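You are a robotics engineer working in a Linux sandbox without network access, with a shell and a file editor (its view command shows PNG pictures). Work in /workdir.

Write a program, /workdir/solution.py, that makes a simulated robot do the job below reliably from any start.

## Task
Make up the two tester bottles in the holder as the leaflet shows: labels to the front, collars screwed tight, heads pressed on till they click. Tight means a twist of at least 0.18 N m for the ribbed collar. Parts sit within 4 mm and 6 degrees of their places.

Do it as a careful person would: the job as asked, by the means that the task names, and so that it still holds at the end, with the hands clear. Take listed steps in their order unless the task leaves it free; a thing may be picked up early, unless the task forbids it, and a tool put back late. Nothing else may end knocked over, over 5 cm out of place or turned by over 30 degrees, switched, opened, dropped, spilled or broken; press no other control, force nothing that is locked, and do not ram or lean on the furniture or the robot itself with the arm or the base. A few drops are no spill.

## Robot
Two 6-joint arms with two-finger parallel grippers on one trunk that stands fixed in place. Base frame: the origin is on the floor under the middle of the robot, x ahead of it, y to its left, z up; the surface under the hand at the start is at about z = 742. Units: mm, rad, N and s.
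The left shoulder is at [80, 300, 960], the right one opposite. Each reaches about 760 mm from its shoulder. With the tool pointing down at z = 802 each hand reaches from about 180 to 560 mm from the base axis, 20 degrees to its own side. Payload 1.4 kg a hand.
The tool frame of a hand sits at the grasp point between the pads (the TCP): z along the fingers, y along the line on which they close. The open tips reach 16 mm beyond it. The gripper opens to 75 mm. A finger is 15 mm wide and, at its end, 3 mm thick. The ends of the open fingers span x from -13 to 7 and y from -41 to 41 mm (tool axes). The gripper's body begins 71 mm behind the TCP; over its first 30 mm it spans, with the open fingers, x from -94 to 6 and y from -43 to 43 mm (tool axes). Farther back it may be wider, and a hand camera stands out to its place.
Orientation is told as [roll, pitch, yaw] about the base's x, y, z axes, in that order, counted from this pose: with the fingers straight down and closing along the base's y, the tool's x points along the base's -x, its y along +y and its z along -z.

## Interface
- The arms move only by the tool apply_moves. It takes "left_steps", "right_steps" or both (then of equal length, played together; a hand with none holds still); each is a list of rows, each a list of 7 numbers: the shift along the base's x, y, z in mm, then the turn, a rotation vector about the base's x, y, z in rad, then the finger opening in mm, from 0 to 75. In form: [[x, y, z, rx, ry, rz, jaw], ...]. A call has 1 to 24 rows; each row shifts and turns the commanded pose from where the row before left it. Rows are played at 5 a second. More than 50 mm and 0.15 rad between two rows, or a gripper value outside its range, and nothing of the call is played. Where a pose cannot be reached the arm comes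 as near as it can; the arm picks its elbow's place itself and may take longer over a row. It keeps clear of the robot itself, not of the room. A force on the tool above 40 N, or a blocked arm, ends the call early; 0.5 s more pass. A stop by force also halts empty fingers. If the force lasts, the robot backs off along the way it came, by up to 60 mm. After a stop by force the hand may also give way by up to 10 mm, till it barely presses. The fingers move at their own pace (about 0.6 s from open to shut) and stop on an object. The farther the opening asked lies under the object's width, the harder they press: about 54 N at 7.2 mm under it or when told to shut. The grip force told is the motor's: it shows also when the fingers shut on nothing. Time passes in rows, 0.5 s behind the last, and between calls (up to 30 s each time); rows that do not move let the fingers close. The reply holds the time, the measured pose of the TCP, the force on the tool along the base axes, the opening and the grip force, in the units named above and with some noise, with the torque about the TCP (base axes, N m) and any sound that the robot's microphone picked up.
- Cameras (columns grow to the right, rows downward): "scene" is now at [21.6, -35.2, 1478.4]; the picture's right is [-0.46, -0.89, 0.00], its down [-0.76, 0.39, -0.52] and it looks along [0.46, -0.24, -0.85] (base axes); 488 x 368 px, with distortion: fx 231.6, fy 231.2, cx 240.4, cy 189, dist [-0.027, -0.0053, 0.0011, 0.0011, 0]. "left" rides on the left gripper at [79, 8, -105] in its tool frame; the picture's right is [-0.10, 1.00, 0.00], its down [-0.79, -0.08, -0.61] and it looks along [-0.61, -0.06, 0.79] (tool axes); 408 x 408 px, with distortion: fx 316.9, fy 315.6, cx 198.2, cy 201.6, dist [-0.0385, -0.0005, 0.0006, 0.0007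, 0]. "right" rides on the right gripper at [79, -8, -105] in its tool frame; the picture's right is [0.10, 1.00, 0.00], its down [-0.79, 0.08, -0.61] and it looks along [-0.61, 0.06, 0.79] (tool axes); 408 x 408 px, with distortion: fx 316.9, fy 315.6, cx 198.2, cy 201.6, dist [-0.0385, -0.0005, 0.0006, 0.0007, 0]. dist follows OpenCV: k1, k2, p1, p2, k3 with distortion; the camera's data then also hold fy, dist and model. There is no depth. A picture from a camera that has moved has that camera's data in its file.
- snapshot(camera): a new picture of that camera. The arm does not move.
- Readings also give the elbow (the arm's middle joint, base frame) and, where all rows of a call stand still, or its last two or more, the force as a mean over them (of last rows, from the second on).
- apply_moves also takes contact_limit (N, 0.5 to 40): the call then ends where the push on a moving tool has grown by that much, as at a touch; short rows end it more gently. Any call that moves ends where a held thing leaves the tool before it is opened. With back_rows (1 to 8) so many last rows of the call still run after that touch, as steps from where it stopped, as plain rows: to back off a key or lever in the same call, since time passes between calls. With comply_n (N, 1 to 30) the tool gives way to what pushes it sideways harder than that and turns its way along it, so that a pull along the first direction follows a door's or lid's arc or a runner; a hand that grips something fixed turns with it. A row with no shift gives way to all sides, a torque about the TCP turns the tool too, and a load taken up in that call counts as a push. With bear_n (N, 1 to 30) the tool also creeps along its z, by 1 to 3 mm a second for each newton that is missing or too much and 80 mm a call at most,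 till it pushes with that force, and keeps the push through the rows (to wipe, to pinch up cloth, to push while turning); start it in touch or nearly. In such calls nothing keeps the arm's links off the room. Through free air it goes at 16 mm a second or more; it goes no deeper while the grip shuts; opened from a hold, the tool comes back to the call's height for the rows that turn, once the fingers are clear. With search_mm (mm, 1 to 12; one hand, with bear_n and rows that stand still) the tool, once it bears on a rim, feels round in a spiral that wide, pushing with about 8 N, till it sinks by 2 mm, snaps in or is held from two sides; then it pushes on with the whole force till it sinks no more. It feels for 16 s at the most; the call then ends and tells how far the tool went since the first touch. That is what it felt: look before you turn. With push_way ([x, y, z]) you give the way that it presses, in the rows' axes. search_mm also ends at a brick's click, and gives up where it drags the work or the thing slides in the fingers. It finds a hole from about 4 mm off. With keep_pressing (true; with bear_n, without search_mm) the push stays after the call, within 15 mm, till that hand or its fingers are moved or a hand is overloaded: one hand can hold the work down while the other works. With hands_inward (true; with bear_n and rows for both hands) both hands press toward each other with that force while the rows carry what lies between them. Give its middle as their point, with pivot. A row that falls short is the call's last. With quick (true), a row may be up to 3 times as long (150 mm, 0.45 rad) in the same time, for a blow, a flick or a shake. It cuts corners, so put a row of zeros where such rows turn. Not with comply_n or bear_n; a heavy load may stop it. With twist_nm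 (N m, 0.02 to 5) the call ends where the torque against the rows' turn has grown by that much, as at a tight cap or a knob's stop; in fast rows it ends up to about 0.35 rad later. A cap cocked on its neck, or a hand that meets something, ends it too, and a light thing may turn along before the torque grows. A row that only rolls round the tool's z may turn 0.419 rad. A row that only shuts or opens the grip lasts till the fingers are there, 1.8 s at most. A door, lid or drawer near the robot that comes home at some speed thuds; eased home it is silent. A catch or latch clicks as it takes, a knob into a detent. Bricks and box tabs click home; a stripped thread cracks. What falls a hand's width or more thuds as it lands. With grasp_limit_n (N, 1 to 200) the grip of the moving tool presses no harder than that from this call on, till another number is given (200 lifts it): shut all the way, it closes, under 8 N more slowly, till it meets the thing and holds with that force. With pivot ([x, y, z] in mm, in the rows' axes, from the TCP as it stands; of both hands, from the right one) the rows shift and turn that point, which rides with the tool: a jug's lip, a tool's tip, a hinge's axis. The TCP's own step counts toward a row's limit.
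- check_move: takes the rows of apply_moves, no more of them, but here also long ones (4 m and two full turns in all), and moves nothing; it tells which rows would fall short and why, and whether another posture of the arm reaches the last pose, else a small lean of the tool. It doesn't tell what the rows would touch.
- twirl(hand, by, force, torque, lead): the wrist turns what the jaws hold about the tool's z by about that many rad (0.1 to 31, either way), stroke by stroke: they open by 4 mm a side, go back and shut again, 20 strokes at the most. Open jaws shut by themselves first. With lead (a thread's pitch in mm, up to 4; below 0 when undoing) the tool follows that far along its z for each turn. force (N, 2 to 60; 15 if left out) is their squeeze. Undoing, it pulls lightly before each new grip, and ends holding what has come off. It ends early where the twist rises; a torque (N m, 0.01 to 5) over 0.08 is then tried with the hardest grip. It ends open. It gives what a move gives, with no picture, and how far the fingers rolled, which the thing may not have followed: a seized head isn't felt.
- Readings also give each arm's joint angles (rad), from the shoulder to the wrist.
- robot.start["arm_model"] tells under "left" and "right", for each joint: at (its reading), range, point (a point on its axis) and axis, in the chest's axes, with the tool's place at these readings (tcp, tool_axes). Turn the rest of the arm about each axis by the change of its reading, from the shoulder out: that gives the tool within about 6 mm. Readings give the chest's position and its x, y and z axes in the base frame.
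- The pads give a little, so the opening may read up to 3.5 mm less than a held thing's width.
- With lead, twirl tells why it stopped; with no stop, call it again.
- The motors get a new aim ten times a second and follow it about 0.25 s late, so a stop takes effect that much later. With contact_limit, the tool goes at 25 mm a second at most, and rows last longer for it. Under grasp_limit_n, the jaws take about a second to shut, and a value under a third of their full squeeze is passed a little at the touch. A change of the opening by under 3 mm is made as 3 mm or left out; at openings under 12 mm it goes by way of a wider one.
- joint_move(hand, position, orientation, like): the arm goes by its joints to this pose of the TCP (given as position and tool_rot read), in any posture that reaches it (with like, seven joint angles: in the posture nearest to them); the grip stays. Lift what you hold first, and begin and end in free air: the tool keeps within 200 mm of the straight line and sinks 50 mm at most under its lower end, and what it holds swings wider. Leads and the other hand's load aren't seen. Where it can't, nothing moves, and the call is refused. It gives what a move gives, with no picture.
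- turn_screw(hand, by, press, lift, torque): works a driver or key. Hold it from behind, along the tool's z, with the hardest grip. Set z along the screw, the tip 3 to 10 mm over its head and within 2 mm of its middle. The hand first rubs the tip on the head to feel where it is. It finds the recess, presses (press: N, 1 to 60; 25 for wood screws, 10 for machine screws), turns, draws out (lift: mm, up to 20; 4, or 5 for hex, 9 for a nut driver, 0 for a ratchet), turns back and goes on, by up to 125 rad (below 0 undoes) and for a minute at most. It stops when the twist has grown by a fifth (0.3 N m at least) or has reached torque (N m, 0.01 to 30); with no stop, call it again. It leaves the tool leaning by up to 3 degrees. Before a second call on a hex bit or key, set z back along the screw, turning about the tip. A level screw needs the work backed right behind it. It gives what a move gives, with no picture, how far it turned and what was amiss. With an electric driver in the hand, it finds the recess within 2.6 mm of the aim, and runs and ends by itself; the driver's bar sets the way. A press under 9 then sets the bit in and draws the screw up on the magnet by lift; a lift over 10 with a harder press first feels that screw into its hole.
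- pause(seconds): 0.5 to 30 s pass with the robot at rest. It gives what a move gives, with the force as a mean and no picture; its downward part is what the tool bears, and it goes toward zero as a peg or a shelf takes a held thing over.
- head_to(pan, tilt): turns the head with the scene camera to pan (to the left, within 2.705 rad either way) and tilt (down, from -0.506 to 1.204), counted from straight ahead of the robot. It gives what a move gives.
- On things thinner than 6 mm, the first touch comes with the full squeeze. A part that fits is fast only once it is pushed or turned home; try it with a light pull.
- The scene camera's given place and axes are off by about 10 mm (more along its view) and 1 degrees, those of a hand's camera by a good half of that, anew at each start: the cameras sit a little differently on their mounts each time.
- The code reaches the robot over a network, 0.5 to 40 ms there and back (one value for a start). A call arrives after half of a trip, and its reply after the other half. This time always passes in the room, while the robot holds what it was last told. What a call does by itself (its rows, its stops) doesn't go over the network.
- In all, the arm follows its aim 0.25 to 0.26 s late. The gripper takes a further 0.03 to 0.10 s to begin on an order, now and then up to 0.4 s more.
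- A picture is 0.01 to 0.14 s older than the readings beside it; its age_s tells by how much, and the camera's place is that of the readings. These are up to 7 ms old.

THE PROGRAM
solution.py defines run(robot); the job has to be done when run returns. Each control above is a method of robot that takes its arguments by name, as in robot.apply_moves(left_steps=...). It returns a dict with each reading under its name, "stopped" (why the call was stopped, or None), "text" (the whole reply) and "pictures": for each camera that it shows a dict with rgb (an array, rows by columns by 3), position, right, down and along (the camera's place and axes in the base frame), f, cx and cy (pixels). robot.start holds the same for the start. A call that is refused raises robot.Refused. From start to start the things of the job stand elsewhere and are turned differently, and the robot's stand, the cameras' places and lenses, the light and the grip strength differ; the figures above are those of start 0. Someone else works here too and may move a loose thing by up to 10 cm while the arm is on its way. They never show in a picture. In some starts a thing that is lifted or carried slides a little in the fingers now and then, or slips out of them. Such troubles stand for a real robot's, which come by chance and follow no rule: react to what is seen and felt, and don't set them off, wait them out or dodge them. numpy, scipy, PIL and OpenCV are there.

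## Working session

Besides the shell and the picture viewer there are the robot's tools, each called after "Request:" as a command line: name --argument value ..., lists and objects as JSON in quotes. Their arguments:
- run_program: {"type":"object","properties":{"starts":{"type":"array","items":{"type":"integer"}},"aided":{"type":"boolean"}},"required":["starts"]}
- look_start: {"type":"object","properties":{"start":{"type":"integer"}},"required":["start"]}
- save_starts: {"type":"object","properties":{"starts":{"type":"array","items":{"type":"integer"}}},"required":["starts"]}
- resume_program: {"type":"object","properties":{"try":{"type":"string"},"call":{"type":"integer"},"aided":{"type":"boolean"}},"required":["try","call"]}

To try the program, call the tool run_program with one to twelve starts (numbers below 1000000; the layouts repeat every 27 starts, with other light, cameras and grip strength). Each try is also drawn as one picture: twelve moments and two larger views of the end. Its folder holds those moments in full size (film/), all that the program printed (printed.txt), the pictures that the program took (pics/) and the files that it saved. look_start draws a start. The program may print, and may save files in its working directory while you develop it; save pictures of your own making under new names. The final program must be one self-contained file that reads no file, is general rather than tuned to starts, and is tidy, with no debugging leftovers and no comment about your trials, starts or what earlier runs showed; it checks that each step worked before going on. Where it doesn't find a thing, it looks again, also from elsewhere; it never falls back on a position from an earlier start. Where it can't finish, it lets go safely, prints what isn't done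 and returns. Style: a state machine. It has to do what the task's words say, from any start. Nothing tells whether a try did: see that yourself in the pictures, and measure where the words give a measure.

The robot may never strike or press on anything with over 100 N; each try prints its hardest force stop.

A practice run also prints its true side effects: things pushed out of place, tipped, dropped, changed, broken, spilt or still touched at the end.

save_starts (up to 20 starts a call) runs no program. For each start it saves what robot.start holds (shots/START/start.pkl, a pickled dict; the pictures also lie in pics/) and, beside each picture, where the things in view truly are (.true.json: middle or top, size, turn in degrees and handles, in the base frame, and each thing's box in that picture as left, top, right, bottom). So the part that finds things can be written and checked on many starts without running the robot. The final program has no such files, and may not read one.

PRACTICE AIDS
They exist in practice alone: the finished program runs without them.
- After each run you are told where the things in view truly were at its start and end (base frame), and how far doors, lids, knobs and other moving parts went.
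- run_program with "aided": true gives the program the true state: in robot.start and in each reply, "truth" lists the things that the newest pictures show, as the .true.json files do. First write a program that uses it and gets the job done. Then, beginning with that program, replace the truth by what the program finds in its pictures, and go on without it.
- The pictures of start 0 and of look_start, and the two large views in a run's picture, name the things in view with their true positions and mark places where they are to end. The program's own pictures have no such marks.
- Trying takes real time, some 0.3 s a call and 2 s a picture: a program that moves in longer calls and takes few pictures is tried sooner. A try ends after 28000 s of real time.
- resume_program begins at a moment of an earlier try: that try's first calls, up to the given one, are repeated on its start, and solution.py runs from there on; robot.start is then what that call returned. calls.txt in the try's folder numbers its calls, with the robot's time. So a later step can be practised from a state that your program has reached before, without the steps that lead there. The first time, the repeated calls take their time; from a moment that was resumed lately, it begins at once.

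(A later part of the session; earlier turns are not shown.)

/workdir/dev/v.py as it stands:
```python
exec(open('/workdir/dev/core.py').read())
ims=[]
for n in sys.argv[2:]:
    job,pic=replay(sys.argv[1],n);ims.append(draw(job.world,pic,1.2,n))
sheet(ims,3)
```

```bash
cd /workdir && grep -h "out of reach" runs/055_start235/log.txt | cut -c130-700; grep -n "^TRUNK" -A2 src/b_shapes.py; python3 dev/v.py 055_235 3 24 26; sed -n '/def hints/,/def /p' src/e_finder.py
```

```text
] g75.0/0.2  {'right hand out of reach, approached as far as the arm can': "row 8 (row 8: the arm would meet the robot's body; short by 8.0 mm and 0.035 rad)"}
.02] g75.0/0.0  {'right hand out of reach, approached as far as the arm can': "row 16 (row 16: the arm would meet the robot's body; short by 12.0 mm and 0.105 rad)"}
256:TRUNK = Shape([block("other", (-38, 0, 433), (400, 880, 866)), block("other", (-50, 0, 1200), (200, 130, 700)),
257-               *(pipe("other", (60, y, 700), (60, y, 1090), 60, ()) for y in (300, -300))])
258-TABLE = Shape([block("wood", (500, 0, -50), (1400, 2400, 100))])
    def hints(self):
        """Up to two places where the thing's colours seem to show."""
        spots = [carry(guess, self.thing.shape.middle) for guess in self.guesses()]
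        return spots[:1] + [spot for spot in spots if np.linalg.norm(spot - spots[0]) > 100][:1]

    def try_out(self, guess):
```

View /tmp/m.png

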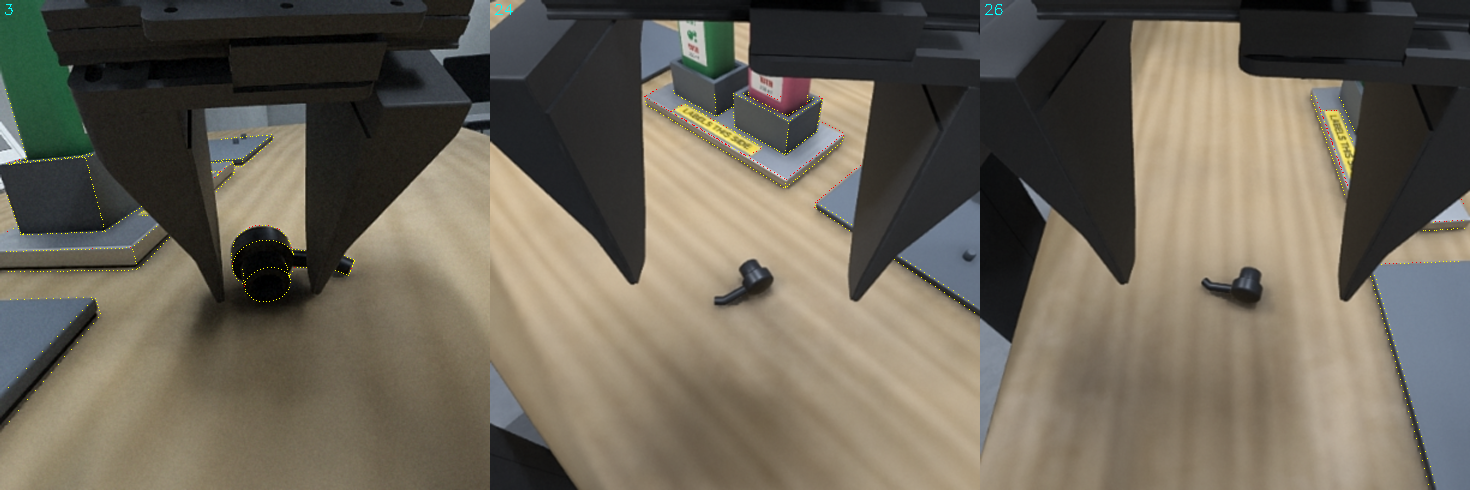

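```bash
cd /workdir && ls && cat fin.sh mk.sh lg.sh ed.py && wc -l src/* && ls runs | tail -20 && cp -r src src_v9
```

```text
dev
ed.py
fin.sh
lg.sh
mk.sh
pics
runs
shots
solution.py
src
src_v1
src_v2
src_v3
src_v4
src_v5
src_v6
src_v7
src_v8
start0
tab.py
#!/bin/bash
cd /workdir; python3 - <<'P'
import glob
open('solution.py','w').write('\n\n\n'.join(open(f).read().strip('\n') for f in sorted(glob.glob('src/[a-y]_*.py')))+'\n')
P
python3 -c "import solution"
#!/bin/bash
# mk.sh [extra python lines | file]
cd /workdir; { for f in src/[a-y]_*.py; do cat $f; echo; done; cat dev/z_dev.py; for a in "$@"; do if [ -f "$a" ]; then cat "$a"; else echo "$a"; fi; done; } > solution.py; python3 -c "import solution"
#!/bin/bash
# lg.sh RUN from to [calls]: log section, pictures reduced to the working part
python3 - "$@" <<'P'
import sys,re,glob
r=sys.argv[1];d=sorted(glob.glob(f'/workdir/runs/{r}*' if '_' not in r else f'/workdir/runs/{r.split("_")[0]}_start{r.split("_")[1]}'))[0]
N=['grbo','pibo','grri','piri','pu0','pu1','co0','co1','he0','he1'];on=False;i=-1
for l in open(d+'/log.txt'):
    m=re.match(r'== \w+ step(-?\d+)',l)
    if m: i=int(m[1])
    if on and re.search(sys.argv[3],l): break
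    on=on or re.search(sys.argv[2],l)
    if not on: continue
    k=l[:7]
    if l.startswith('  p') and k==globals().get('last'): continue
    last=k
    if l.startswith('   ') and len(sys.argv)<5 and not l.startswith('    ^'): continue
    if l.startswith('  p') and i>=0: l=re.sub(r' (ho|bobo|pubo|grbo|pibo|grri|piri|pu\d|co\d|he\d)(\d+:\d+)',lambda m:m[0] if m[1] in(N[i],N[i%2] if i>1 else 'ho',N[4+i%2] if i>5 else '') else '',l)
    print(re.sub(r'\[ ','[',re.sub(r'(?<=\S) +',' ',l.rstrip()))[:330])
P
def sub(p,*pairs):
    p='/workdir/'+p;s=open(p).read()
    for a,b in zip(pairs[::2],pairs[1::2]):
        assert a in s,(p,a);s=s.replace(a,b)
    open(p,'w').write(s)
def cut(p,a,b,new):
    p='/workdir/'+p;s=open(p).read();i=s.index(a);j=s.index(b,i) if b else len(s);open(p,'w').write(s[:i]+new+s[j:])
   183 src/a_geometry.py
   261 src/b_shapes.py
   142 src/c_vision.py
   395 src/d_world.py
   162 src/e_finder.py
   404 src/f_planner.py
   152 src/g_hands.py
   125 src/h_eyes.py
   525 src/j_job.py
  2349 total
053_start223
053_start224
053_start225
053_start226
053_start227
053_start228
053_start9118
054_start221
054_start223
054_start229
054_start230
054_start231
054_start232
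054_start233
054_start234
054_start235
054_start236
054_start237
054_start9118
055_start235
```

```bash
cd /workdir && cat src/j_job*
```

```text
# ------------------------------------------------------------------------------------------ job

BOTTLE_HOLDS = (Hold(height=147, width=23.4, force=25, pad=(-2, 0, 4)),)
RING_HOLDS = (Hold(height=10.5, width=36.5, force=12, pad=(0, 0, 9)),)
PUMP_HOLDS = (Hold(height=166, width=11.4, force=20, pad=(-1, 0, 6)),
              Hold(height=128, width=13.6, force=20, pad=(0, 0, 11), spare=True),
              *(Hold(height=height, width=5.1, force=20, pad=(0, 0, 12), spare=True) for height in (95, 55, 15)))
COLLAR_HOLDS = (Hold(height=13, width=32, force=20, pad=(-1, 0, 7)),
                Hold(height=10, width=32, force=20, pad=(0, 0, 10.5), spare=True))
HEAD_HOLDS = (Hold(height=16, width=24, force=30, pad=(-1, 0, 6), azimuths=(-20, -10, 0, 10, 20, 160, 170, 180, 190, 200)),
              Hold(height=14.5, width=24, force=20, pad=(0, 0, 12), azimuths=(-130, -50, 0, 50, 130, 180), spare=True),
              Hold(height=3, width=16.6, force=20, pad=(0, 0, 11), spare=True))
PUMP_SEAT = NECK_TOP - FLANGE
RACK_PLACES = shift([(RACK_X, y, RACK_TOP - FLANGE) for y in (RACK_HOLE_Y, -RACK_HOLE_Y)])
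THREAD_LENGTH, THREAD_PITCH = 6.0, 3.0
FIRM_GRIP, HARDEST_PRESS, EMPTY_GAP = 45, 31, 2
SCREWING, PROVING = (29, 0.45), (11, 0.38)  # the pace of a stroke and the twist that ends it
PROOFS = 3  # how often in a row a tight collar has to withstand the twist anew
SKID = 1 * DEG  # how far the hand may turn in such a proof, for each stroke that the collar has withstood
STILL = 0.6 * DEG  # a collar that seems to turn less than this has stayed
SNAP_TURN = 2 * DEG  # how far a head turns clockwise as it goes home
SETBACKS_PER_STEP, PICKS_PER_STEP = 8, 16


def leaflet(world):
    """The steps in the leaflet's order, the green bottle's part before the pink one's."""
    steps = [Step(bottle, BOTTLE_HOLDS, world.holder, shift((POCKET_X, y, PLATE_TOP)), (POCKET_TOP - PLATE_TOP,))
             for bottle, y in zip(world.bottles, (POCKET_Y, -POCKET_Y))]
    for parts, holds, seat, gates, proud in ((world.rings, RING_HOLDS, SHOULDER_TOP, (NECK_TOP - SHOULDER_TOP,), 0),
                                             (world.pumps, PUMP_HOLDS, PUMP_SEAT, (FLANGE + 2, 36), 0),
                                             (world.collars, COLLAR_HOLDS, NECK_TOP - 15, (53, 35, 25, 16), THREAD_LENGTH),
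                                             (world.heads, HEAD_HOLDS, PUMP_SEAT + STEM_STEP, (STEM_TOP - STEM_STEP,), 0)):
        steps += [Step(part, holds, bottle, shift(seat * Z), gates, proud) for part, bottle in zip(parts, world.bottles)]
    return steps


class State(Enum):
    SURVEY = auto()
    INSPECT = auto()
    CHOOSE = auto()
    LOCATE = auto()
    PICK = auto()
    RAKE = auto()
    HAND_OVER = auto()
    SET_ASIDE = auto()
    CARRY = auto()
    INSERT = auto()
    PRESS = auto()
    RELEASE = auto()
    CHECK = auto()
    TIGHTEN = auto()
    RECOVER = auto()
    FINISH = auto()
    DONE = auto()


class Job:
    """The state machine. Each state is a method that gives the next state, or raises Trouble."""

    def __init__(self, robot):
        self.robot, self.world = robot, World(robot.start)
        self.planner = Planner(self.world)
        self.hands = {arm: Hand(robot, self.planner, arm) for arm in self.world.arms.values()}
        self.eyes = Eyes(robot, self.planner, self.hands)
        self.steps = leaflet(self.world)
        self.step, self.transfer = self.steps[0], None
        self.state = self.fallback = State.SURVEY
        self.failures = (Trouble, robot.Refused, ValueError)

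    @property
    def hand(self):
        return self.hands[self.transfer.arm]

    @property
    def helper(self):
        return self.hands[self.world.other(self.transfer.arm)]

    def run(self):
        while self.state is not State.DONE:
            self.advance()

    def advance(self):
        try:
            self.state = getattr(self, self.state.name.lower())()
        except self.failures as trouble:
            print(f"{self.step}: {trouble}")
            self.step.setbacks += 1
            self.state = State.RECOVER if self.step.setbacks <= SETBACKS_PER_STEP else State.FINISH

    def survey(self):
        """Clears the view and finds the large things with the head's camera, or else with the raised hands."""
        world, (left, right) = self.world, self.hands.values()
        for hand in (left, right):
            hand.swing()
            self.eyes.set_camera(hand.arm)
        wanted = [world.holder, world.pump_board, *world.bottles, world.bottle_board]
        for thing in wanted:
            world.lose(thing)
        for hand, angle in ((None, 0), (None, 25), (None, -25), (left, -20), (right, -20), (None, 10), (None, -10)):
            if hand:
                hand.swing(angle * DEG)
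                self.eyes.look(hand.arm.name)
            else:
                self.robot.head_to(pan=angle * DEG, tilt=1.0)
                self.eyes.look("scene")
            if all(thing.known or self.eyes.find(thing, origin(world.holder.pose) if world.holder.known else BENCH_MIDDLE, 480)
                   for thing in wanted):
                for bottle in world.bottles:
                    self.eyes.find(bottle, origin(bottle.pose), 50)
                self.fallback = State.INSPECT
                return State.INSPECT
            if hand:
                hand.swing()
        raise Trouble(f"the {next(thing.name for thing in wanted if not thing.known)} is not to be seen")

    def inspect(self):
        """Looks at the work with each hand, which finds the small parts and the arm's own errors."""
        world = self.world
        for arm, board, parts in ((world.arms["left"], world.bottle_board, world.rings),
                                  (world.arms["right"], world.pump_board, world.collars + world.heads)):
            middle = carry(world.holder.pose, 30 * Z)
            for part in parts:
                world.lose(part, board.pose)
            self.hands[world.other(arm)].park()
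            self.eyes.go_and_look(arm, middle, distance=400, behind=[world.holder])
            for aside in (-25 * DEG, 25 * DEG):
                spot = carry(board.pose, 60 * Z)
                matches = self.eyes.go_and_look(arm, spot, arm.bearing(spot) + aside, 300)
                for part in parts:
                    if not part.known or matches[part].due > 30 and matches[part].share < 0.65:
                        self.eyes.find(part, spot, 220)
            if board is world.pump_board:
                for pump, place in zip(world.pumps, board.pose @ RACK_PLACES):
                    world.put(pump, place, spread((1, 1, 0), (1.5, 1.5, 0.3)), board, frame=place @ shift(FLANGE * Z))
                self.eyes.go_and_look(arm, carry(board.pose, (RACK_X, 0, RACK_TOP)), distance=260, dip=20 * DEG, behind=[board])
            for aside in (-30 * DEG, 30 * DEG):
                self.eyes.go_and_look(arm, middle, arm.bearing(middle) + aside, 240, behind=[world.holder])
            self.hands[arm].park()
        self.fallback = State.CHOOSE
        return State.CHOOSE

    def choose(self):
        """Takes the first step that is not done, after a glance whether the large things still stand where they did."""
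        step = next((step for step in self.steps if not step.done), None)
        if step is None:
            return State.FINISH
        self.step = step
        self.eyes.glance("scene")
        if step.placed:
            return State.TIGHTEN
        if not step.part.known:
            return State.LOCATE
        if not step.part.hand:
            return State.PICK
        if self.transfer.stop is None:
            return State.CARRY
        return State.HAND_OVER if self.transfer.sequel else State.SET_ASIDE

    def views_of(self, point, dip, behind=()):
        """Brings one hand's camera after the other to see a point."""
        for arm in sorted(self.hands, key=lambda arm: -arm.side * point[1]):
            self.hands[self.world.other(arm)].park()
            azimuth = arm.bearing(point) + self.world.random.normal(0, 0.15 * self.step.setbacks)
            if self.eyes.go_and_look(arm, point, azimuth, 260, dip, behind):
                yield arm

    def locate(self):
        """Searches for the part: in the seat or the rack that it may have dropped into, then on the bench, from
        the place where it was last seen outward."""
        world, step, part = self.world, self.step, self.step.part
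        last = carry(part.pose, part.shape.middle) * (X + Y) + origin(world.table.pose) * Z
        nests = [(step.base, step.seat @ shift(step.proud * Z), State.CHECK)]
        nests += [(world.pump_board, place, State.PICK) for pump, place in zip(world.pumps, RACK_PLACES) if pump is part]
        for base, place, onward in nests:
            pinch = place @ shift(step.hold.height * Z)
            if np.linalg.norm((origin(base.pose @ pinch) - last)[:2]) < 70:
                for _ in self.views_of(origin(base.pose @ pinch), 25 * DEG, [base, *world.stack_on(base)]):
                    if self.eyes.confirm(part, base.pose @ place, base.pose @ pinch, base):
                        return onward
        for spot in self.search_spots(last):
            for arm in self.views_of(spot + 55 * Z, 55 * DEG):
                if any(self.eyes.examine(arm, part, hint) for hint in self.eyes.hints(part, spot, 250)):
                    return State.PICK
        raise Trouble("it is nowhere to be seen")

    def search_spots(self, last):
        """Where to look: at the last place, where the head's camera makes the part out, and round about."""
        yield last
        for hand in self.hands.values():
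            hand.park()
        self.eyes.look("scene")
        yield from self.eyes.hints(self.step.part, last, 450)
        yield from last + 170 * compass(6)

    def pick(self):
        """Grips the part and lifts it free."""
        self.step.picks += 1
        if self.step.picks > PICKS_PER_STEP:
            raise Trouble("no grip on it has served")
        if not self.plan_transfer():
            return State.RAKE
        self.helper.park()
        self.grasp(self.transfer)
        self.hand.move(shift(self.planner.lift_height(self.step.part) * Z) @ self.hand.arm.pose)
        return State.CHOOSE

    def grasp(self, transfer):
        """Goes up to the part under the hand's camera and shuts the fingers on it."""
        world, part = self.world, self.step.part
        hand, arm, hold, grip = self.hands[transfer.arm], transfer.arm, transfer.hold, transfer.grip
        hand.open(min(hand.opening, hold.opening))
        hand.travel(backed_off(part.pose @ grip))
        hand.open(hold.opening)
        world.loosen(part, spread((0, 0, 3), (2, 2, 0)), shift(origin(part.pose @ grip)))
        self.expect(self.eyes.glance(arm.name)[part].good)
        self.check_nozzle(self.eyes.picture)
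        hand.move(backed_off(part.pose @ grip, 18))
        self.expect(not self.eyes.look(arm.name)[part].bad)
        hand.settle(part.pose @ grip, 0.8)
        self.expect(not self.eyes.look(arm.name)[part].bad)
        hand.shut(hold.force)
        if not -5 < arm.gap - hold.width < 2 or arm.gap < EMPTY_GAP:
            raise Trouble("the fingers missed it")
        self.transfer = transfer
        self.take_up()

    def plan_transfer(self):
        """Finds a grip, if need be with a narrow opening or a spare hold. Of two parts that are alike,
        the other may go first."""
        step = self.step
        alike = [each for each in self.steps if each.part.shape is step.part.shape and each.part.known and not each.placed]
        for spares, slack, each in itertools.product((False, True), (16, 8), alike):
            self.transfer = cheapest(self.planner.transfer(replace(step, part=each.part), replace(hold, slack=slack))
                                     for hold in step.holds if (hold.spare or each.toppled) == spares)
            if self.transfer:
                step.part, each.part = each.part, step.part
                return True
        return False

    def rake(self):
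        """Draws a part that can't be gripped where it is into the open with the shut fingers."""
        part, stroke = self.step.part, self.planner.rake(self.step)
        if not stroke:
            self.world.lose(part)
            raise Trouble("it can't be got at")
        arm, (outside, *tools), run = stroke
        hand, ways = self.hands[arm], shift(-origin(part.pose)) @ tools
        self.hands[self.world.other(arm)].park()
        hand.open(0.0)
        hand.travel(outside)
        for way in ways:
            self.eyes.look(arm.name)
            hand.move(shift(origin(part.pose)) @ way, 6)
        hand.move(outside)
        self.world.lose(part, shift(run) @ part.pose)
        return State.LOCATE

    def expect(self, seen):
        """A part that is not seen at its place is given up for lost, unless a hand holds it."""
        if not seen:
            if not self.step.part.hand:
                self.world.lose(self.step.part)
            raise Trouble("it is not where it was")

    def check_nozzle(self, *pictures):
        if self.step.part in self.world.heads and not self.eyes.heading_holds(self.step.part, pictures):
            raise Trouble("its nozzle points another way than it seemed")

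    def take_up(self):
        """Enters the part as held: the fingers have brought its axis into their middle plane."""
        part, arm = self.step.part, self.transfer.arm
        across, pinch = arm.pose[:3, 1], carry(part.pose, self.transfer.hold.height * Z)
        centred = aligned(part.pose, z_axis(part.pose) - across * (across @ z_axis(part.pose)), pinch)
        centred = shift(across * (across @ (origin(arm.pose) - pinch))) @ centred
        self.world.put(part, centred, spread(3, (1.5, 0.7, 1.5)), beside=arm, hand=arm, frame=arm.pose)

    def tool_for(self, goal):
        """The tool pose that brings the held part to a goal; a round part keeps its heading."""
        part = self.step.part
        if part.shape.round:
            goal = pose(aligned(part.pose, z_axis(goal))[:3, :3], origin(goal))
        return goal @ inverse(part.local)

    def watch(self, sway=0.0):
        """Looks with both hands how the held part sits in the fingers and over its base, which a touch may sway."""
        world, part, base, tool = self.world, self.step.part, self.step.base, self.hand.arm.pose
        if base in world.bottles:
            world.jostle(world.stack_on(base), spread((0.5, 0.5, 0.3), (0.3, 0.3, 0)), base.pose)
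            world.tie(base, world.holder, aligned(base.pose, z_axis(world.holder.pose)), spread((sway + 0.1, sway + 0.1, 90), 100))
        self.world.loosen(part, spread(0.7, 0.4), tool)
        return [self.eyes.track(part, hand.arm.name, spread((2, 6, 2), (3, 1, 3)), tool) for hand in (self.hand, self.helper)]

    def bring_helper(self, points, behind):
        """Has the free hand look at the held part from the side."""
        arm = self.transfer.arm
        facing = np.arctan2(-arm.pose[0, 1], arm.pose[1, 1])
        return self.eyes.go_and_look(self.helper.arm, points, facing + arm.side * 85 * DEG, 220, 20 * DEG, behind)

    def hand_over(self):
        """Holds a part that was picked up the wrong way round out to the other hand."""
        part, giver, hold = self.step.part, self.hand, self.transfer.hold
        self.helper.park()
        giver.travel(self.transfer.stop @ self.transfer.grip)
        self.world.loosen(part, spread((2, 6, 2), (2, 0.5, 2)), giver.arm.pose)
        self.bring_helper(carry(part.pose, self.step.hold.height * Z), [part])
        if not any(match.good for match in self.watch()):
            raise Trouble("it can't be made out in the fingers")
        picks = [[0 if arm is giver.arm else np.inf] for arm in self.hands]
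        meeting = self.planner.handover(self.step, hold, inverse(part.local)[None], np.array(picks))
        if meeting is None:
            return State.SET_ASIDE
        self.helper.park()
        giver.travel(meeting.stop @ meeting.grip)
        self.grasp(meeting.sequel)
        giver.open(hold.opening)
        giver.withdraw()
        return State.CHOOSE

    def set_aside(self):
        """Puts the part down on the table, to take it again with another grip."""
        part, hand, stop = self.step.part, self.hand, self.transfer.stop
        if stop is None or self.transfer.sequel:
            stop = self.planner.nearest_stop(part, self.transfer.hold)
        self.helper.park()
        hand.travel(shift(30 * Z) @ stop @ inverse(part.local))
        self.bring_helper(carry(part.pose, part.shape.middle), [part])
        self.watch()
        hand.move(self.tool_for(shift(6 * Z) @ stop), 6)
        self.watch()
        hand.move(self.tool_for(stop), 3)
        self.let_go()
        self.world.set_down(part, stop, 3)
        hand.withdraw()
        if not self.eyes.look(hand.arm.name)[part].good or self.step.setbacks > 1:
            self.world.lose(part)
        return State.CHOOSE

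    def let_go(self):
        part, hand = self.step.part, self.hand
        self.world.put(part, part.pose, spread(2, 2), beside=part, frame=hand.arm.pose)
        hand.open(self.transfer.hold.opening)

    def carry(self):
        """Brings the part over its seat."""
        step, hand, arm = self.step, self.hand, self.transfer.arm
        part, rise = step.part, step.entry + self.planner.HOVER
        tools = step.goal @ turn(Z, np.arange(0, 360, 5) * DEG if part.shape.round else np.zeros(1)) @ inverse(part.local)
        stack = self.world.stack_on(step.base)
        cost = self.planner.handling_cost(arm, tools, rise, self.transfer.hold, stack + [part])
        if not np.isfinite(cost.min()):
            return State.SET_ASIDE
        self.helper.park()
        hand.travel(shift(rise * Z) @ tools[cost.argmin()])
        self.world.jostle(stack, (1 + step.setbacks) * spread((0, 0, 1), (1, 1, 0)), step.base.pose)
        self.world.loosen(part, spread((1, 3, 1), (1.5, 0.3, 1.5)), arm.pose)
        if self.bring_helper(carry(step.goal, np.outer(step.entry + np.array([-10, 0, 15]), Z)), stack + [part])[step.base].bad:
            raise Trouble(f"the {step.base.name} is not where it was")
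        if not any(match.good for match in self.watch()):
            raise Trouble("it can't be made out in the fingers")
        if np.linalg.norm(step_between(arm.pose, self.tool_for(step.goal))[:3]) > 14 * DEG:
            raise Trouble("it has turned in the fingers")
        return State.PRESS if part in self.world.heads else State.INSERT

    def line_up(self, above):
        """Steers the held part by sight to a pose in the frame of its seat."""
        for _ in range(4):
            self.hand.settle(self.tool_for(self.step.goal @ above), 0.7)
            self.watch()
            if np.linalg.norm((origin(self.step.offset) - origin(above))[:2]) < 1:
                break

    def insert(self):
        """Lowers the part through each narrow place; where it catches, it is lifted and tried a little aside."""
        step, hand = self.step, self.hand
        for gate in step.gates:
            for tries, aside in enumerate([0 * Z, 0 * Z, *1.3 * compass(4)]):
                if tries or gate == step.entry or np.linalg.norm(origin(step.offset) - (gate + 4) * Z) > 1.5:
                    self.line_up(shift((gate + 4) * Z + aside))
                hand.move(self.tool_for(step.goal @ shift((gate - 6) * Z + aside)), 5)
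                self.watch(sway=2)
                if origin(step.offset)[2] < gate - 2:
                    break
            else:
                raise Trouble("it catches on the way to its seat")
        hand.move(self.tool_for(step.goal @ shift((step.proud + 0.3) * Z)), 5)
        return State.RELEASE

    def press(self):
        """Presses the head on until it clicks. It can't be turned after that, so its nozzle is checked first."""
        step, hand, ahead = self.step, self.hand, turn(Z, SNAP_TURN)
        hand.shut(FIRM_GRIP)
        self.eyes.look(hand.arm.name)
        close_view = self.eyes.picture
        self.check_nozzle(self.eyes.snapshot(self.helper.arm.name), close_view)
        self.line_up(ahead @ shift((step.entry + 3) * Z))
        hand.move(self.tool_for(step.goal @ ahead @ shift((step.entry - 2) * Z)), 3)
        home = self.tool_for(step.goal @ ahead)
        step.done = hand.press(home, HARDEST_PRESS)
        hand.move(home)
        return State.RELEASE

    def release(self):
        self.world.jostle(self.world.stack_on(self.step.base), spread((0, 0, 0.5), (0.7, 0.7, 0)), self.step.base.pose)
        self.let_go()
        self.hand.withdraw()
        return State.CHECK

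    def check(self):
        """Sees whether the part stays at its seat; the head's camera has the best view of a label."""
        step, world = self.step, self.world
        if step.part in world.bottles:
            self.eyes.look("scene")
        pinch = step.part.pose @ shift(step.hold.height * Z)
        matches = [self.eyes.track(step.part, arm.name, spread(5, 4), pinch)
                   for arm in sorted(self.hands, key=lambda arm: -np.linalg.norm(origin(arm.pose) - origin(pinch)))]
        seen = any(match.good for match in matches)
        self.expect(seen or step.done)
        if not seen or not step.sits(step.proud):
            raise Trouble("it does not sit right")
        if step.part in world.heads and not step.done and origin(step.offset)[2] > 1.2:
            raise Trouble("it did not click")
        world.tie(step.part, step.base, self.levelled(step.proud), spread((0.3, 0.3, 30), (3, 3, 0.4)))
        step.placed, step.done = True, not step.proud
        return State.CHOOSE

    def levelled(self, height):
        """The part's pose at a height over its seat, turned as it is now."""
        goal = self.step.goal
        return pose(aligned(self.step.part.pose, z_axis(goal))[:3, :3], carry(goal, height * Z))

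    def tighten(self):
        """Takes the collar with a grip that has room to turn, and screws it tight."""
        step, world = self.step, self.world
        arm, tools = self.planner.stroke(step)
        hand, grips = self.hands[arm], inverse(step.goal) @ tools
        self.transfer = Transfer(arm, step.hold, grips[0])
        self.helper.park()
        hand.open(min(hand.opening, step.hold.opening))
        hand.travel(backed_off(shift(step.proud * Z) @ tools[0]))
        hand.open(step.hold.opening)
        world.jostle(world.stack_on(step.base), step.setbacks * spread(0.5, (1, 1, 0)), step.base.pose)
        step.placed = not self.eyes.track(step.part, arm.name, spread(1, (1, 1, step.proud)), step.goal).bad
        self.expect(step.placed)
        proud = np.clip(origin(step.offset)[2], 0, step.proud)
        hand.move(shift(proud * Z) @ step.goal @ grips[0])
        self.eyes.look(arm.name)
        tight = self.screw(grips, proud)
        hand.withdraw()
        world.jostle(world.stack_on(step.base), spread((0.1, 0.1, 2), (1.5, 1.5, 0)), step.base.pose)
        for each in self.steps:
            if each.base is step.base and each.placed:
                play = 1.2 if each.part in world.rings else 0.4
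                world.put(each.part, each.goal, spread((0.2, 0.2, 0), (play, play, 2 if each is step else 0.3)), step.base,
                          frame=step.goal)
        if not self.eyes.look(arm.name)[step.part].good or not step.sits() or not tight:
            raise Trouble("it did not go down tight")
        step.done = True
        return State.CHOOSE

    def screw(self, grips, proud):
        """Turns the collar stroke by stroke until it keeps withstanding the twist from a new grip and is seen to stay
        as the fingers let go; tells whether it came to that. The longer it has withstood, the more the pads may skid."""
        step, hand, arm = self.step, self.hand, self.hand.arm
        swept, withstood = np.abs(np.unwrap(heading(grips)) - heading(grips[0])), []
        for _ in range(int(6 * np.pi / swept[-1]) + 10 * PROOFS):
            heights = np.maximum(proud - swept / (2 * np.pi) * THREAD_PITCH, 0)
            hand.shut(FIRM_GRIP)
            start = arm.pose
            resisted = hand.twist(shift(np.outer(heights - 0.7 * (proud > 0), Z)) @ step.goal @ grips, *(PROVING if withstood else SCREWING))
            turned = -heading(arm.pose @ inverse(start))
            withstood, proud = ([*withstood, turned], 0.0) if resisted else ([], heights[-1])
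            self.world.put(step.part, self.levelled(proud), spread(0, 0), beside=step.part)
            leeway = SKID * len(withstood)
            if len(withstood) > PROOFS and max(withstood[-PROOFS:]) < leeway and self.spring_back() < STILL + leeway / 40:
                return True
            hand.open(step.hold.opening)
            hand.follow(arm.solve(shift(proud * Z) @ step.goal @ grips[swept <= max(turned, 0)][::-1]), 45)
        return False

    def spring_back(self):
        """Lets go of a tight collar and sees how far its ribs and the bottle turn at that."""
        step, hand = self.step, self.hand
        angle, ribs = self.eyes.turning(step.part, step.base, hand.arm.name)
        hand.open(step.hold.opening)
        new_angle, new_ribs = self.eyes.turning(step.part, step.base, hand.arm.name)
        reach = len(ribs) // RIBS // 2
        slip = max(range(-reach, reach), key=lambda places: np.roll(ribs, places) @ new_ribs)
        return np.hypot(2 * np.pi * slip / len(ribs), new_angle - angle)

    def recover(self):
        """Gets the hands clear after a setback, and notes a part that has left the fingers. A head that is on its
        stem is never pulled at; any other part that keeps giving trouble is taken anew."""
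        step = self.step
        hands = sorted(self.hands.values(), key=lambda hand: hand.load is not None)
        for hand in hands:
            hand.keep_still()
            if hand.load and hand.arm.gap < EMPTY_GAP:
                self.world.lose(hand.load)
            if hand.load in self.world.heads and step.is_in():
                return State.RELEASE
            hand.get_clear()
        if step.part.hand and step.setbacks % 2 == 0:
            return State.SET_ASIDE
        for hand in hands:
            hand.park()
        return self.fallback

    def finish(self):
        """Puts down what is still held, draws the hands clear and tells what is not done."""
        for means in (self.release,) if self.step.is_in() else (self.set_aside, self.release):
            with contextlib.suppress(*self.failures):
                if self.step.part.hand:
                    means()
        for hand in self.hands.values():
            with contextlib.suppress(*self.failures):
                hand.get_clear()
                hand.park()
        undone = [str(step) for step in self.steps if not (step.placed and step.done)]
        print("Not done: " + "; ".join(undone) if undone else "Both testers are made up.")
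        return State.DONE


def run(robot):
    Job(robot).run()
```

```bash
cd /workdir && cat src/f_planner.py
```

```text
# ------------------------------------------------------------------------------------- planning

WIDE_OPEN, TOPPLED = 75.0, 40 * DEG
USUAL_LEANS, ALL_LEANS = np.arange(0, 61, 10), np.arange(-165, 181, 15)


class Trouble(Exception):
    """Something did not go as planned; the job takes stock and tries again."""


@dataclass
class Hold:
    """How a kind of part is gripped: at what height and width, how hard, and where on the pads.
    A spare hold only serves to bring it to where a proper one can be taken."""
    height: float
    width: float
    force: float
    pad: tuple
    azimuths: tuple = tuple(range(0, 360, 10))
    spare: bool = False
    slack: float = 16.0

    @property
    def opening(self):
        return self.width + self.slack

    def grips(self, leans):
        """Tool poses in the part's frame, by lean and azimuth."""
        axes = leaning(np.array(self.azimuths) * DEG, np.array(leans)[:, None] * DEG)
        return shift(self.height * Z) @ axes @ shift(-np.array(self.pad))


@dataclass
class Step:
    """One part of the leaflet: its seat in the frame of its base, the heights above the seat at which it
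    has to pass something narrow, and the height at which it rests until it is screwed or pressed home."""
    part: Thing
    holds: tuple
    base: Thing
    seat: np.ndarray
    gates: tuple
    proud: float = 0.0
    placed: bool = False
    done: bool = False
    setbacks: int = 0
    picks: int = 0

    def __str__(self):
        return f"{self.part.name} for the {self.base.name}"

    @property
    def hold(self):
        return self.holds[0]

    @property
    def entry(self):
        return self.gates[0]

    @property
    def goal(self):
        return self.base.pose @ self.seat

    @property
    def offset(self):
        return inverse(self.goal) @ self.part.pose

    @property
    def toppled(self):
        return tilt(self.part.pose) > TOPPLED

    def leans(self, hold):
        return ALL_LEANS if self.toppled or hold.spare else USUAL_LEANS

    def is_in(self):
        """Whether the part has passed its first gate."""
        return np.linalg.norm(origin(self.offset)[:2]) < 10 and origin(self.offset)[2] < self.entry

    def sits(self, proud=0.0):
        """Whether the part is at its seat, or at most so far above it."""
        middle = carry(self.offset, self.hold.height * Z) - self.hold.height * Z
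        return (np.linalg.norm(middle[:2]) < 4 and -3 < middle[2] < proud + 3 and tilt(self.offset) < 6 * DEG
                and (self.part.shape.round or abs(heading(self.offset)) < 5 * DEG))


@dataclass
class Transfer:
    """An arm and a grip that bring a part to its seat, or else to a stop for a new grip: on the table,
    or in the air, where the other hand takes it over with the sequel."""
    arm: Arm
    hold: Hold
    grip: np.ndarray
    stop: np.ndarray = None
    cost: float = 0.0
    sequel: "Transfer" = None


def cheapest(transfers):
    return min((each for each in transfers if each and np.isfinite(each.cost)), key=lambda each: each.cost, default=None)


def backed_off(tool, mm=45):
    """Where the tool comes from and leaves to: back along the fingers and, in their plane, somewhat up."""
    return tool @ shift(mm * unit(0.6 * tool[..., 2, :3] * (X + Z) - Z))


def finger_balls(opening):
    return np.vstack([shape.balls + [0, side * opening / 2, 0, 0] for side, shape in FINGERS.items()])


class Planner:
    JOINT_WEIGHTS = np.array([450, 400, 350, 220, 170, 100])
    HOVER, LAST_RESORT = 12.0, 20.0

    def __init__(self, world):
        self.world, self.arms = world, list(world.arms.values())

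    def obstacles(self, without=()):
        """The bodies to stay well clear of, and the floors that fingertips may come close to."""
        world = self.world
        flat = [(TABLE, world.table), (BOTTLE_BOARD, world.bottle_board), (RACK_BOARD, world.pump_board), (PEGS, world.pump_board)]
        walls = world.scenery([*without, *(thing for _, thing in flat)])
        return (walls + [(RACK, world.pump_board.pose)] * world.pump_board.known,
                [(shape, thing.pose) for shape, thing in flat if thing.known])

    @staticmethod
    def gap_to(bodies, centres, radii, limit):
        result = np.full(centres.shape[:-2], float(limit))
        for shape, T in bodies:
            result = np.minimum(result, (shape.distance(carry(inverse(T), centres), radii + limit) - radii).min(-1))
        return result

    def clearance(self, arm, joints, opening=None, touching=(), mate=None, limit=60):
        """The arm's room at many joint readings: to walls, and to floors and the bodies it is to touch.
        The other arm is where it stands, unless its bodies are given as the mate."""
        held = [thing for thing in self.world.things if thing.hand is arm]
        opening = arm.gap if opening is None else opening
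        hand = np.vstack([finger_balls(opening)] + [shape.balls + [0, 0, 0, 4] for shape in (PALM, HAND_CAMERA)]
                         + [np.column_stack([carry(thing.local, thing.shape.balls[:, :3]), thing.shape.balls[:, 3]])
                            for thing in held if thing not in touching])
        frames = arm.frames(joints)
        centres = np.concatenate([carry(frames[-1], hand[:, :3])]
                                 + [carry(frame, link.balls[:, :3]) for link, frame in zip(LINKS, frames[1:])], -2)
        radii = np.concatenate([hand[:, 3]] + [link.balls[:, 3] for link in LINKS])
        walls, floors = self.obstacles([*held, *touching])
        walls += self.world.other(arm).bulk() if mate is None else mate
        floors += [(thing.shape, thing.pose) for thing in touching if thing not in held]
        upper_arm = len(hand) + np.arange(len(LINKS[0].balls))
        trunk = self.gap_to([(TRUNK, arm.stand())], np.delete(centres, upper_arm, -2), np.delete(radii, upper_arm), 1)
        return np.where(trunk > 0, self.gap_to(walls, centres, radii, limit), trunk), self.gap_to(floors, centres, radii, limit)

    def finger_room(self, bodies, tools, hold):
        """The room that the fingers have at tool poses when they are shut for a hold."""
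        shut = finger_balls(hold.width)
        return self.gap_to(bodies, carry(tools, shut[:, :3]), shut[:, 3], 20)

    @staticmethod
    def strain(arm, tools):
        """How awkward tool poses are for an arm; infinite out of reach."""
        joints = arm.solve(tools)
        room = joint_room(joints)
        cost = 0.15 / np.maximum(room, 0.01) + 0.3 * (joints[..., 4] - np.pi / 2) ** 2 + 0.15 * joints[..., 5] ** 2
        return np.where(room > 0.07, cost, np.inf)

    def handling_cost(self, arm, tools, rise, hold, touching, mate=()):
        """Cost of gripping or letting go at tool poses, with the ways in and out; infinite where it can't be."""
        cost = self.strain(arm, tools)
        tools, mate = tools[np.isfinite(cost)], [(shape, poses[np.isfinite(cost)]) for shape, poses in mate]
        ways = np.stack([backed_off(tools, 20), backed_off(tools),
                         *(shift(height * Z) @ tools for height in np.linspace(0, rise, 3 + int(rise / 60)))])
        walls, floors = np.min(self.clearance(arm, arm.solve(ways), hold.opening, touching, mate, 20), 1)
        floors = np.minimum(floors, self.finger_room(self.obstacles()[1] + mate, tools, hold))
        cramped = np.where((walls > 1.5) & (floors > 0), 8 / np.maximum(walls, 1) + 3 / np.clip(floors, 0.3, 3) - 1, np.inf)
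        cost[np.isfinite(cost)] = self.strain(arm, ways).max(0) + cramped
        return cost

    def lift_height(self, part):
        """How far a part has to rise before it can move aside freely."""
        walls, heights = self.obstacles([part])[0], np.arange(15.0, 200, 5)
        steps = np.array([10, 20])[:, None, None] * compass(8) + heights[:, None, None, None] * Z
        room = self.gap_to(walls, carry(shift(steps) @ part.pose, part.shape.balls[:, :3]), part.shape.balls[:, 3], 10)
        return heights[(room > 4).all(1).any(1).argmax()] + 10

    def grip_costs(self, tools, rise, hold, touching):
        return np.array([self.handling_cost(arm, tools, rise, hold, touching) for arm in self.arms])

    def ways_on(self, step, hold, grips, stops):
        """What it costs each arm to bring a part on with each grip: first straight to its seat, then by way
        of each stop and the cheapest chain of grips from there."""
        seats = self.grip_costs(step.goal @ grips, step.entry + self.HOVER, hold, [step.part, *self.world.stack_on(step.base)])
        at_stops = np.reshape([self.grip_costs(stop @ grips, 30, hold, [step.part]) + 6 * tilt(stop) for stop in stops],
                              (-1, *seats.shape))
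        if hold.spare:
            return np.concatenate([seats[None] + np.inf, at_stops + 4])
        if step.part.shape.round:
            seats[:] = seats.min(2, keepdims=True)
        after = np.inf
        for _ in range(3):
            onward = np.minimum(seats, (at_stops + after).min(0, initial=np.inf))
            after = 2 + (at_stops + onward).min((1, 2, 3), keepdims=True)
        return np.concatenate([seats[None], at_stops + after])

    def transfer(self, step, hold):
        """The cheapest way to take a part up with a hold; None if there is none. After setbacks, chance has a say."""
        part, leans, stops = step.part, step.leans(hold), []
        grips = hold.grips(leans)
        picks = self.grip_costs(part.pose @ grips, self.lift_height(part), hold, [part])
        picks += (((leans - 30) / 40) ** 2).clip(0, 1)[:, None] + self.world.random.uniform(0, step.setbacks, picks.shape)
        picks[:, self.finger_room(part.bodies(), part.pose @ grips, hold) < -2.5] = np.inf
        if not np.isfinite(picks.min()):
            return None
        if hold.spare:
            able = np.isfinite(picks.min(0))
            grips, picks = grips[None, able], picks[:, None, able]
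        costs = picks + self.ways_on(step, hold, grips, stops)
        if costs.min() > 7:
            stops = self.stops(part)
            costs = picks + self.ways_on(step, hold, grips, stops)
        if not np.isfinite(costs.min()):
            grips, picks = grips.reshape(-1, 4, 4), picks.reshape(2, -1)
            return self.handover(step, hold, grips, picks) or self.removal(step, hold, grips, picks)
        stop, arm, lean, azimuth = np.unravel_index(costs.argmin(), costs.shape)
        return Transfer(self.arms[arm], hold, grips[lean, azimuth], [None, *stops][stop], costs.min())

    def removal(self, step, hold, grips, picks):
        """A way to lay a toppled part down anew in the open, where other grips may serve; None if there is none."""
        if not step.toppled:
            return None
        stops, easiest = self.stops(step.part, True), np.argsort(picks.min(0))[:8]
        costs = picks[:, None, easiest] + self.grip_costs(stops[:, None] @ grips[easiest], 30, hold, [step.part])
        costs += self.LAST_RESORT + self.world.random.uniform(0, 3, (len(stops), 1))
        return cheapest(Transfer(self.arms[arm], hold, grips[easiest[grip]], stops[stop], cost)
                        for (arm, stop, grip), cost in np.ndenumerate(costs))

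    def meetings(self, part, giver, grips, takes, count=40000):
        """Random poses of a part in the air, each with a grip for the giver and one for the other hand that both can reach."""
        random, middle = self.world.random, (330, 0, origin(self.world.table.pose)[2] + 320)
        grip, take = random.integers(len(grips), size=count), random.integers(len(takes), size=count)
        places = pose(Rotation.from_quat(random.normal(size=(count, 4))).as_matrix(), middle + random.uniform(-60, 60, (count, 3)))
        places = places @ shift(-origin(takes[take]))
        strain = self.strain(giver, places @ grips[grip]) + self.strain(self.world.other(giver), places @ takes[take])
        able = np.flatnonzero((strain < 5) & (angle_between(z_axis(grips[grip]), z_axis(takes[take])) > 70 * DEG))[:1500]
        able = able[self.gap_to(self.obstacles([part])[0], carry(places[able], part.shape.balls[:, :3]), part.shape.balls[:, 3], 40) > 30]
        return places[able], grip[able], take[able]

    def handover(self, step, hold, grips, picks):
        """The cheapest way to hold a part out so that the other hand can take it properly; None if there is none."""
        part, stops, takes, options = step.part, self.stops(step.part), step.hold.grips(USUAL_LEANS), []
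        ways, takes = self.ways_on(step, step.hold, takes, stops).reshape(len(stops) + 1, 2, -1), takes.reshape(-1, 4, 4)
        for first, second in [(0, 1), (1, 0)] * 2:
            giver, taker, before, after = self.arms[first], self.arms[second], picks[first], ways[:, second]
            given, taken = np.flatnonzero(np.isfinite(before)), np.flatnonzero(np.isfinite(after.min(0)))
            if not len(given) or not len(taken):
                continue
            places, grip, take = self.meetings(part, giver, grips[given], takes[taken])
            grip, take = given[grip], taken[take]
            giving, taking = places @ grips[grip], places @ takes[take]
            costs = (before[grip] + after.min(0)[take]
                     + self.handling_cost(giver, giving, 0, hold, [part], taker.bulk_at(taker.solve(taking), step.hold.width))
                     + self.handling_cost(taker, taking, 0, step.hold, [part], giver.bulk_at(giver.solve(giving), hold.width)))
            for best in np.argsort(costs)[:1]:
                sequel = Transfer(taker, step.hold, takes[take[best]], [None, *stops][after[:, take[best]].argmin()])
                options.append(Transfer(giver, hold, grips[grip[best]], places[best], costs[best], sequel))
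        return cheapest(options)

    @staticmethod
    def rake_strokes(part, azimuth, length):
        """For many attitudes of the shut fingers, the poses in which they come in over a part, dip behind its far
        edge and draw it toward an azimuth."""
        way, corners = carry(turn(Z, azimuth), X), carry(part.pose, part.shape.corners)
        slants, rolls, leans = (grid.ravel() * DEG for grid in np.meshgrid((25, 40, 50, 57), (-90, 90), range(-10, 51, 10)))
        faces, tips = turn(Z, azimuth) @ turn(Y, slants), finger_balls(0)
        tools = shift(corners.mean(0)) @ faces @ leaning(rolls, leans) @ shift((3, 0, -8))
        lowest = (carry(tools, tips[:, :3])[..., 2] - tips[:, 3]).min(1)
        tools = shift(np.outer(corners[:, 2].max() - 7 - lowest, Z)) @ tools
        behind = (7 - np.einsum("nci,ni->nc", corners - origin(tools)[:, None], faces[:, :3, 0]).min(1)) / np.cos(slants)
        over, out = 12 * Z, (length + 5) * way
        path = np.array([out + 30 * way + 4 * over, out + over, over, 0 * Z, out])
        return shift(path[:, None] - np.outer(behind, way)) @ tools

    def rake(self, step):
        """An arm, its poses and the part's shift for drawing a part to where it can be gripped; None if it can't be."""
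        part, options = step.part, []
        hold = step.holds[:2][-1] if step.toppled else step.hold
        grips = hold.grips(step.leans(hold))
        walls, floors = self.obstacles([part])
        for azimuth, length in itertools.product(np.arange(0, 360, 15) * DEG, (25, 40, 55, 70)):
            run = carry(turn(Z, azimuth), np.outer(np.linspace(0, length, 10), X))
            swept = carry(shift(run) @ part.pose, part.shape.balls[:, :3]), part.shape.balls[:, 3]
            if any((gaps < max(gaps[0], -3) - 1).any() for gaps in (self.gap_to(walls, *swept, 9), self.gap_to(floors, *swept, 0))):
                continue
            grip = self.grip_costs(shift(run[-1]) @ part.pose @ grips, 25, hold, [part]).min()
            for arm in self.arms if np.isfinite(grip) else ():
                strokes = self.rake_strokes(part, azimuth, length)
                ways = np.linspace(strokes[:-1], strokes[1:], 4, axis=1)
                room, under = np.min(self.clearance(arm, arm.solve(ways), 0, [part], [], 20), 2)
                cost = self.strain(arm, strokes).max(0) + 30 / np.maximum(room.min(0), 1) + grip + length / 100
                cost[(room.min(0) < 3) | (under[:-1].min(0) < 0)] = np.inf
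                options.append((cost.min(), arm, strokes[:, cost.argmin()], run[-1]))
        cost, *best = min(options, key=lambda option: option[0], default=[np.inf])
        return best if np.isfinite(cost) else None

    def stroke(self, step):
        """An arm and a row of grips, clockwise about the seat, with which a part is screwed on."""
        tools, options = shift(origin(step.goal)) @ step.hold.grips(range(10, 61, 10))[:, ::-1], []
        for arm in self.arms:
            cost = self.handling_cost(arm, tools, step.proud, step.hold, self.world.stack_on(step.base))
            for count in range(4, 13):
                windows = (np.arange(cost.shape[1])[:, None] + np.arange(count)) % cost.shape[1]
                total = cost[:, windows].max(-1) + 30 / count
                lean, first = np.unravel_index(total.argmin(), total.shape)
                options.append((total.min(), arm, tools[lean, windows[first]]))
        cost, arm, tools = min(options, key=lambda option: option[0])
        if not np.isfinite(cost):
            raise Trouble(f"no room to turn the {step.part.name}")
        return arm, tools

    def free_spots(self, part):
        """Places on the table, in front of the work, with room all around."""
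        top = origin(self.world.table.pose)[2]
        spots = np.array([(x, y, top) for x in range(240, 460, 20) for y in range(-360, 361, 20)], float)
        walls, floors = self.obstacles([part])
        need = max(60, 15 + np.ptp(carry(part.shape.attitudes[0], part.shape.corners)[:, :2], axis=0).max() / 2)
        return spots[self.gap_to(walls + floors[1:], spots[:, None] + 4 * Z, np.zeros(1), need) >= need]

    def stops(self, part, lying_too=False):
        """Poses on the table in which a part can be put down."""
        spots = self.free_spots(part)
        spots = [spots[np.linalg.norm(spots[:, :2] - wish, axis=1).argmin()]
                 for wish in ((340, 0), (380, 160), (380, -160), (380, 340), (380, -340)) if len(spots)]
        return np.reshape([shift(spot) @ turn(Z, np.arange(0, 360, 30) * DEG) @ attitude for spot in spots
                           for attitude in part.shape.attitudes if lying_too or tilt(attitude) < TOPPLED], (-1, 4, 4))

    def nearest_stop(self, part, hold):
        """The pose on the table, or just over it, that a held part is most easily put down in."""
        stops = np.vstack([shift(height * Z) @ self.stops(part, True) for height in (0, 4, 10)])
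        lowest = carry(stops, part.shape.corners)[..., 2].min(1)
        cost = self.handling_cost(part.hand, stops @ inverse(part.local), 30, hold, [part]) + 10 * tilt(stops) + lowest
        if not np.isfinite(cost).any():
            raise Trouble(f"no room to put the {part.name} down")
        return stops[cost.argmin()]

    def route(self, arm, goal, margin):
        """Joint waypoints to a goal that keep a margin from everything, but for the first and last stretch;
        if need be, a narrower one."""
        ends = np.array([arm.joints, goal])
        at_ends = np.minimum(*self.clearance(arm, ends, limit=margin))

        def distance(a, b):
            return np.linalg.norm((a - b) * self.JOINT_WEIGHTS, axis=-1)

        def free(joints):
            need = np.minimum(margin, (at_ends - 2 + 0.1 * distance(joints[:, None], ends)).min(1))
            return np.minimum(*self.clearance(arm, joints, limit=margin)) >= need

        def passable(a, b):
            return free(np.linspace(a, b, int(distance(a, b) / 12) + 2)).all()

        if passable(*ends):
            return ends
        random, tools = self.world.random, arm.frames(ends)[-1]
        inward = unit((origin(arm.foot) - origin(tools)) * [1, 1, 0])
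        vias = [shift(up * Z + back * inward) @ tools for up in (0, 60, 130, 220) for back in (0, 70, 150) if up or back]
        between = arm.frames(np.linspace(*ends, 60))[-1]
        vias.append(stepped(between, random.normal((0, -0.1, 0, -70, 0, 90), (0.1, 0.2, 0.2, 70, 70, 70), (60, 6))))
        vias = arm.solve(np.vstack(vias))
        vias = vias[joint_room(vias) > 0.05]
        nodes = np.vstack([ends, vias[free(vias)]])
        lengths, checked = distance(nodes[:, None], nodes) + 40, set()
        for _ in range(400):
            before = dijkstra(lengths, indices=1, return_predecessors=True)[1]
            if before[0] < 0:
                break
            chain = [0]
            while chain[-1] != 1:
                chain.append(before[chain[-1]])
            for a, b in zip(chain, chain[1:]):
                if (a, b) not in checked and not passable(nodes[a], nodes[b]):
                    lengths[a, b] = lengths[b, a] = 0
                    break
                checked.add((a, b))
            else:
                return nodes[chain]
        if margin > 8:
            return self.route(arm, goal, margin / 2)
        raise Trouble(f"no free way for the {arm.name} arm")

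    def viewpoint(self, arm, points, azimuth, distance, margin, dip=35 * DEG, behind=()):
        """A tool pose whose camera sees the points, looking as nearly as may be from the wished side and distance."""
        ranges, dips, azimuths = (grid.ravel() for grid in np.meshgrid(
            distance * np.array([0.85, 1, 1.2, 1.5, 1.9]), np.arange(5, 66, 12) * DEG, azimuth + np.arange(-120, 121, 15) * DEG))
        cameras = leaning(azimuths, 52 * DEG - dips) @ arm.camera_mount
        eyes = points.mean(0) - ranges[:, None] * z_axis(cameras)
        tools = pose(cameras[:, :3, :3], eyes) @ inverse(arm.camera_mount)
        cost = (self.strain(arm, tools) + 2.5 * np.abs(np.log(ranges / distance))
                + 1.5 * (azimuths - azimuth) ** 2 + 2 * (dips - dip) ** 2)
        able = np.flatnonzero(np.isfinite(cost))
        able = able[np.minimum(*self.clearance(arm, arm.solve(tools[able]), WIDE_OPEN, limit=margin)) >= margin]
        able = able[np.argsort(cost[able])][:40]
        if not len(able):
            return None
        bodies = self.world.scenery(behind) + self.world.other(arm).bulk()
        hidden = [np.mean(cast(bodies, eye, unit(points - eye))[0] < np.linalg.norm(points - eye, axis=1) - 3) for eye in eyes[able]]
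        return tools[able[np.argmin(cost[able] + 6 * np.array(hidden))]]
```

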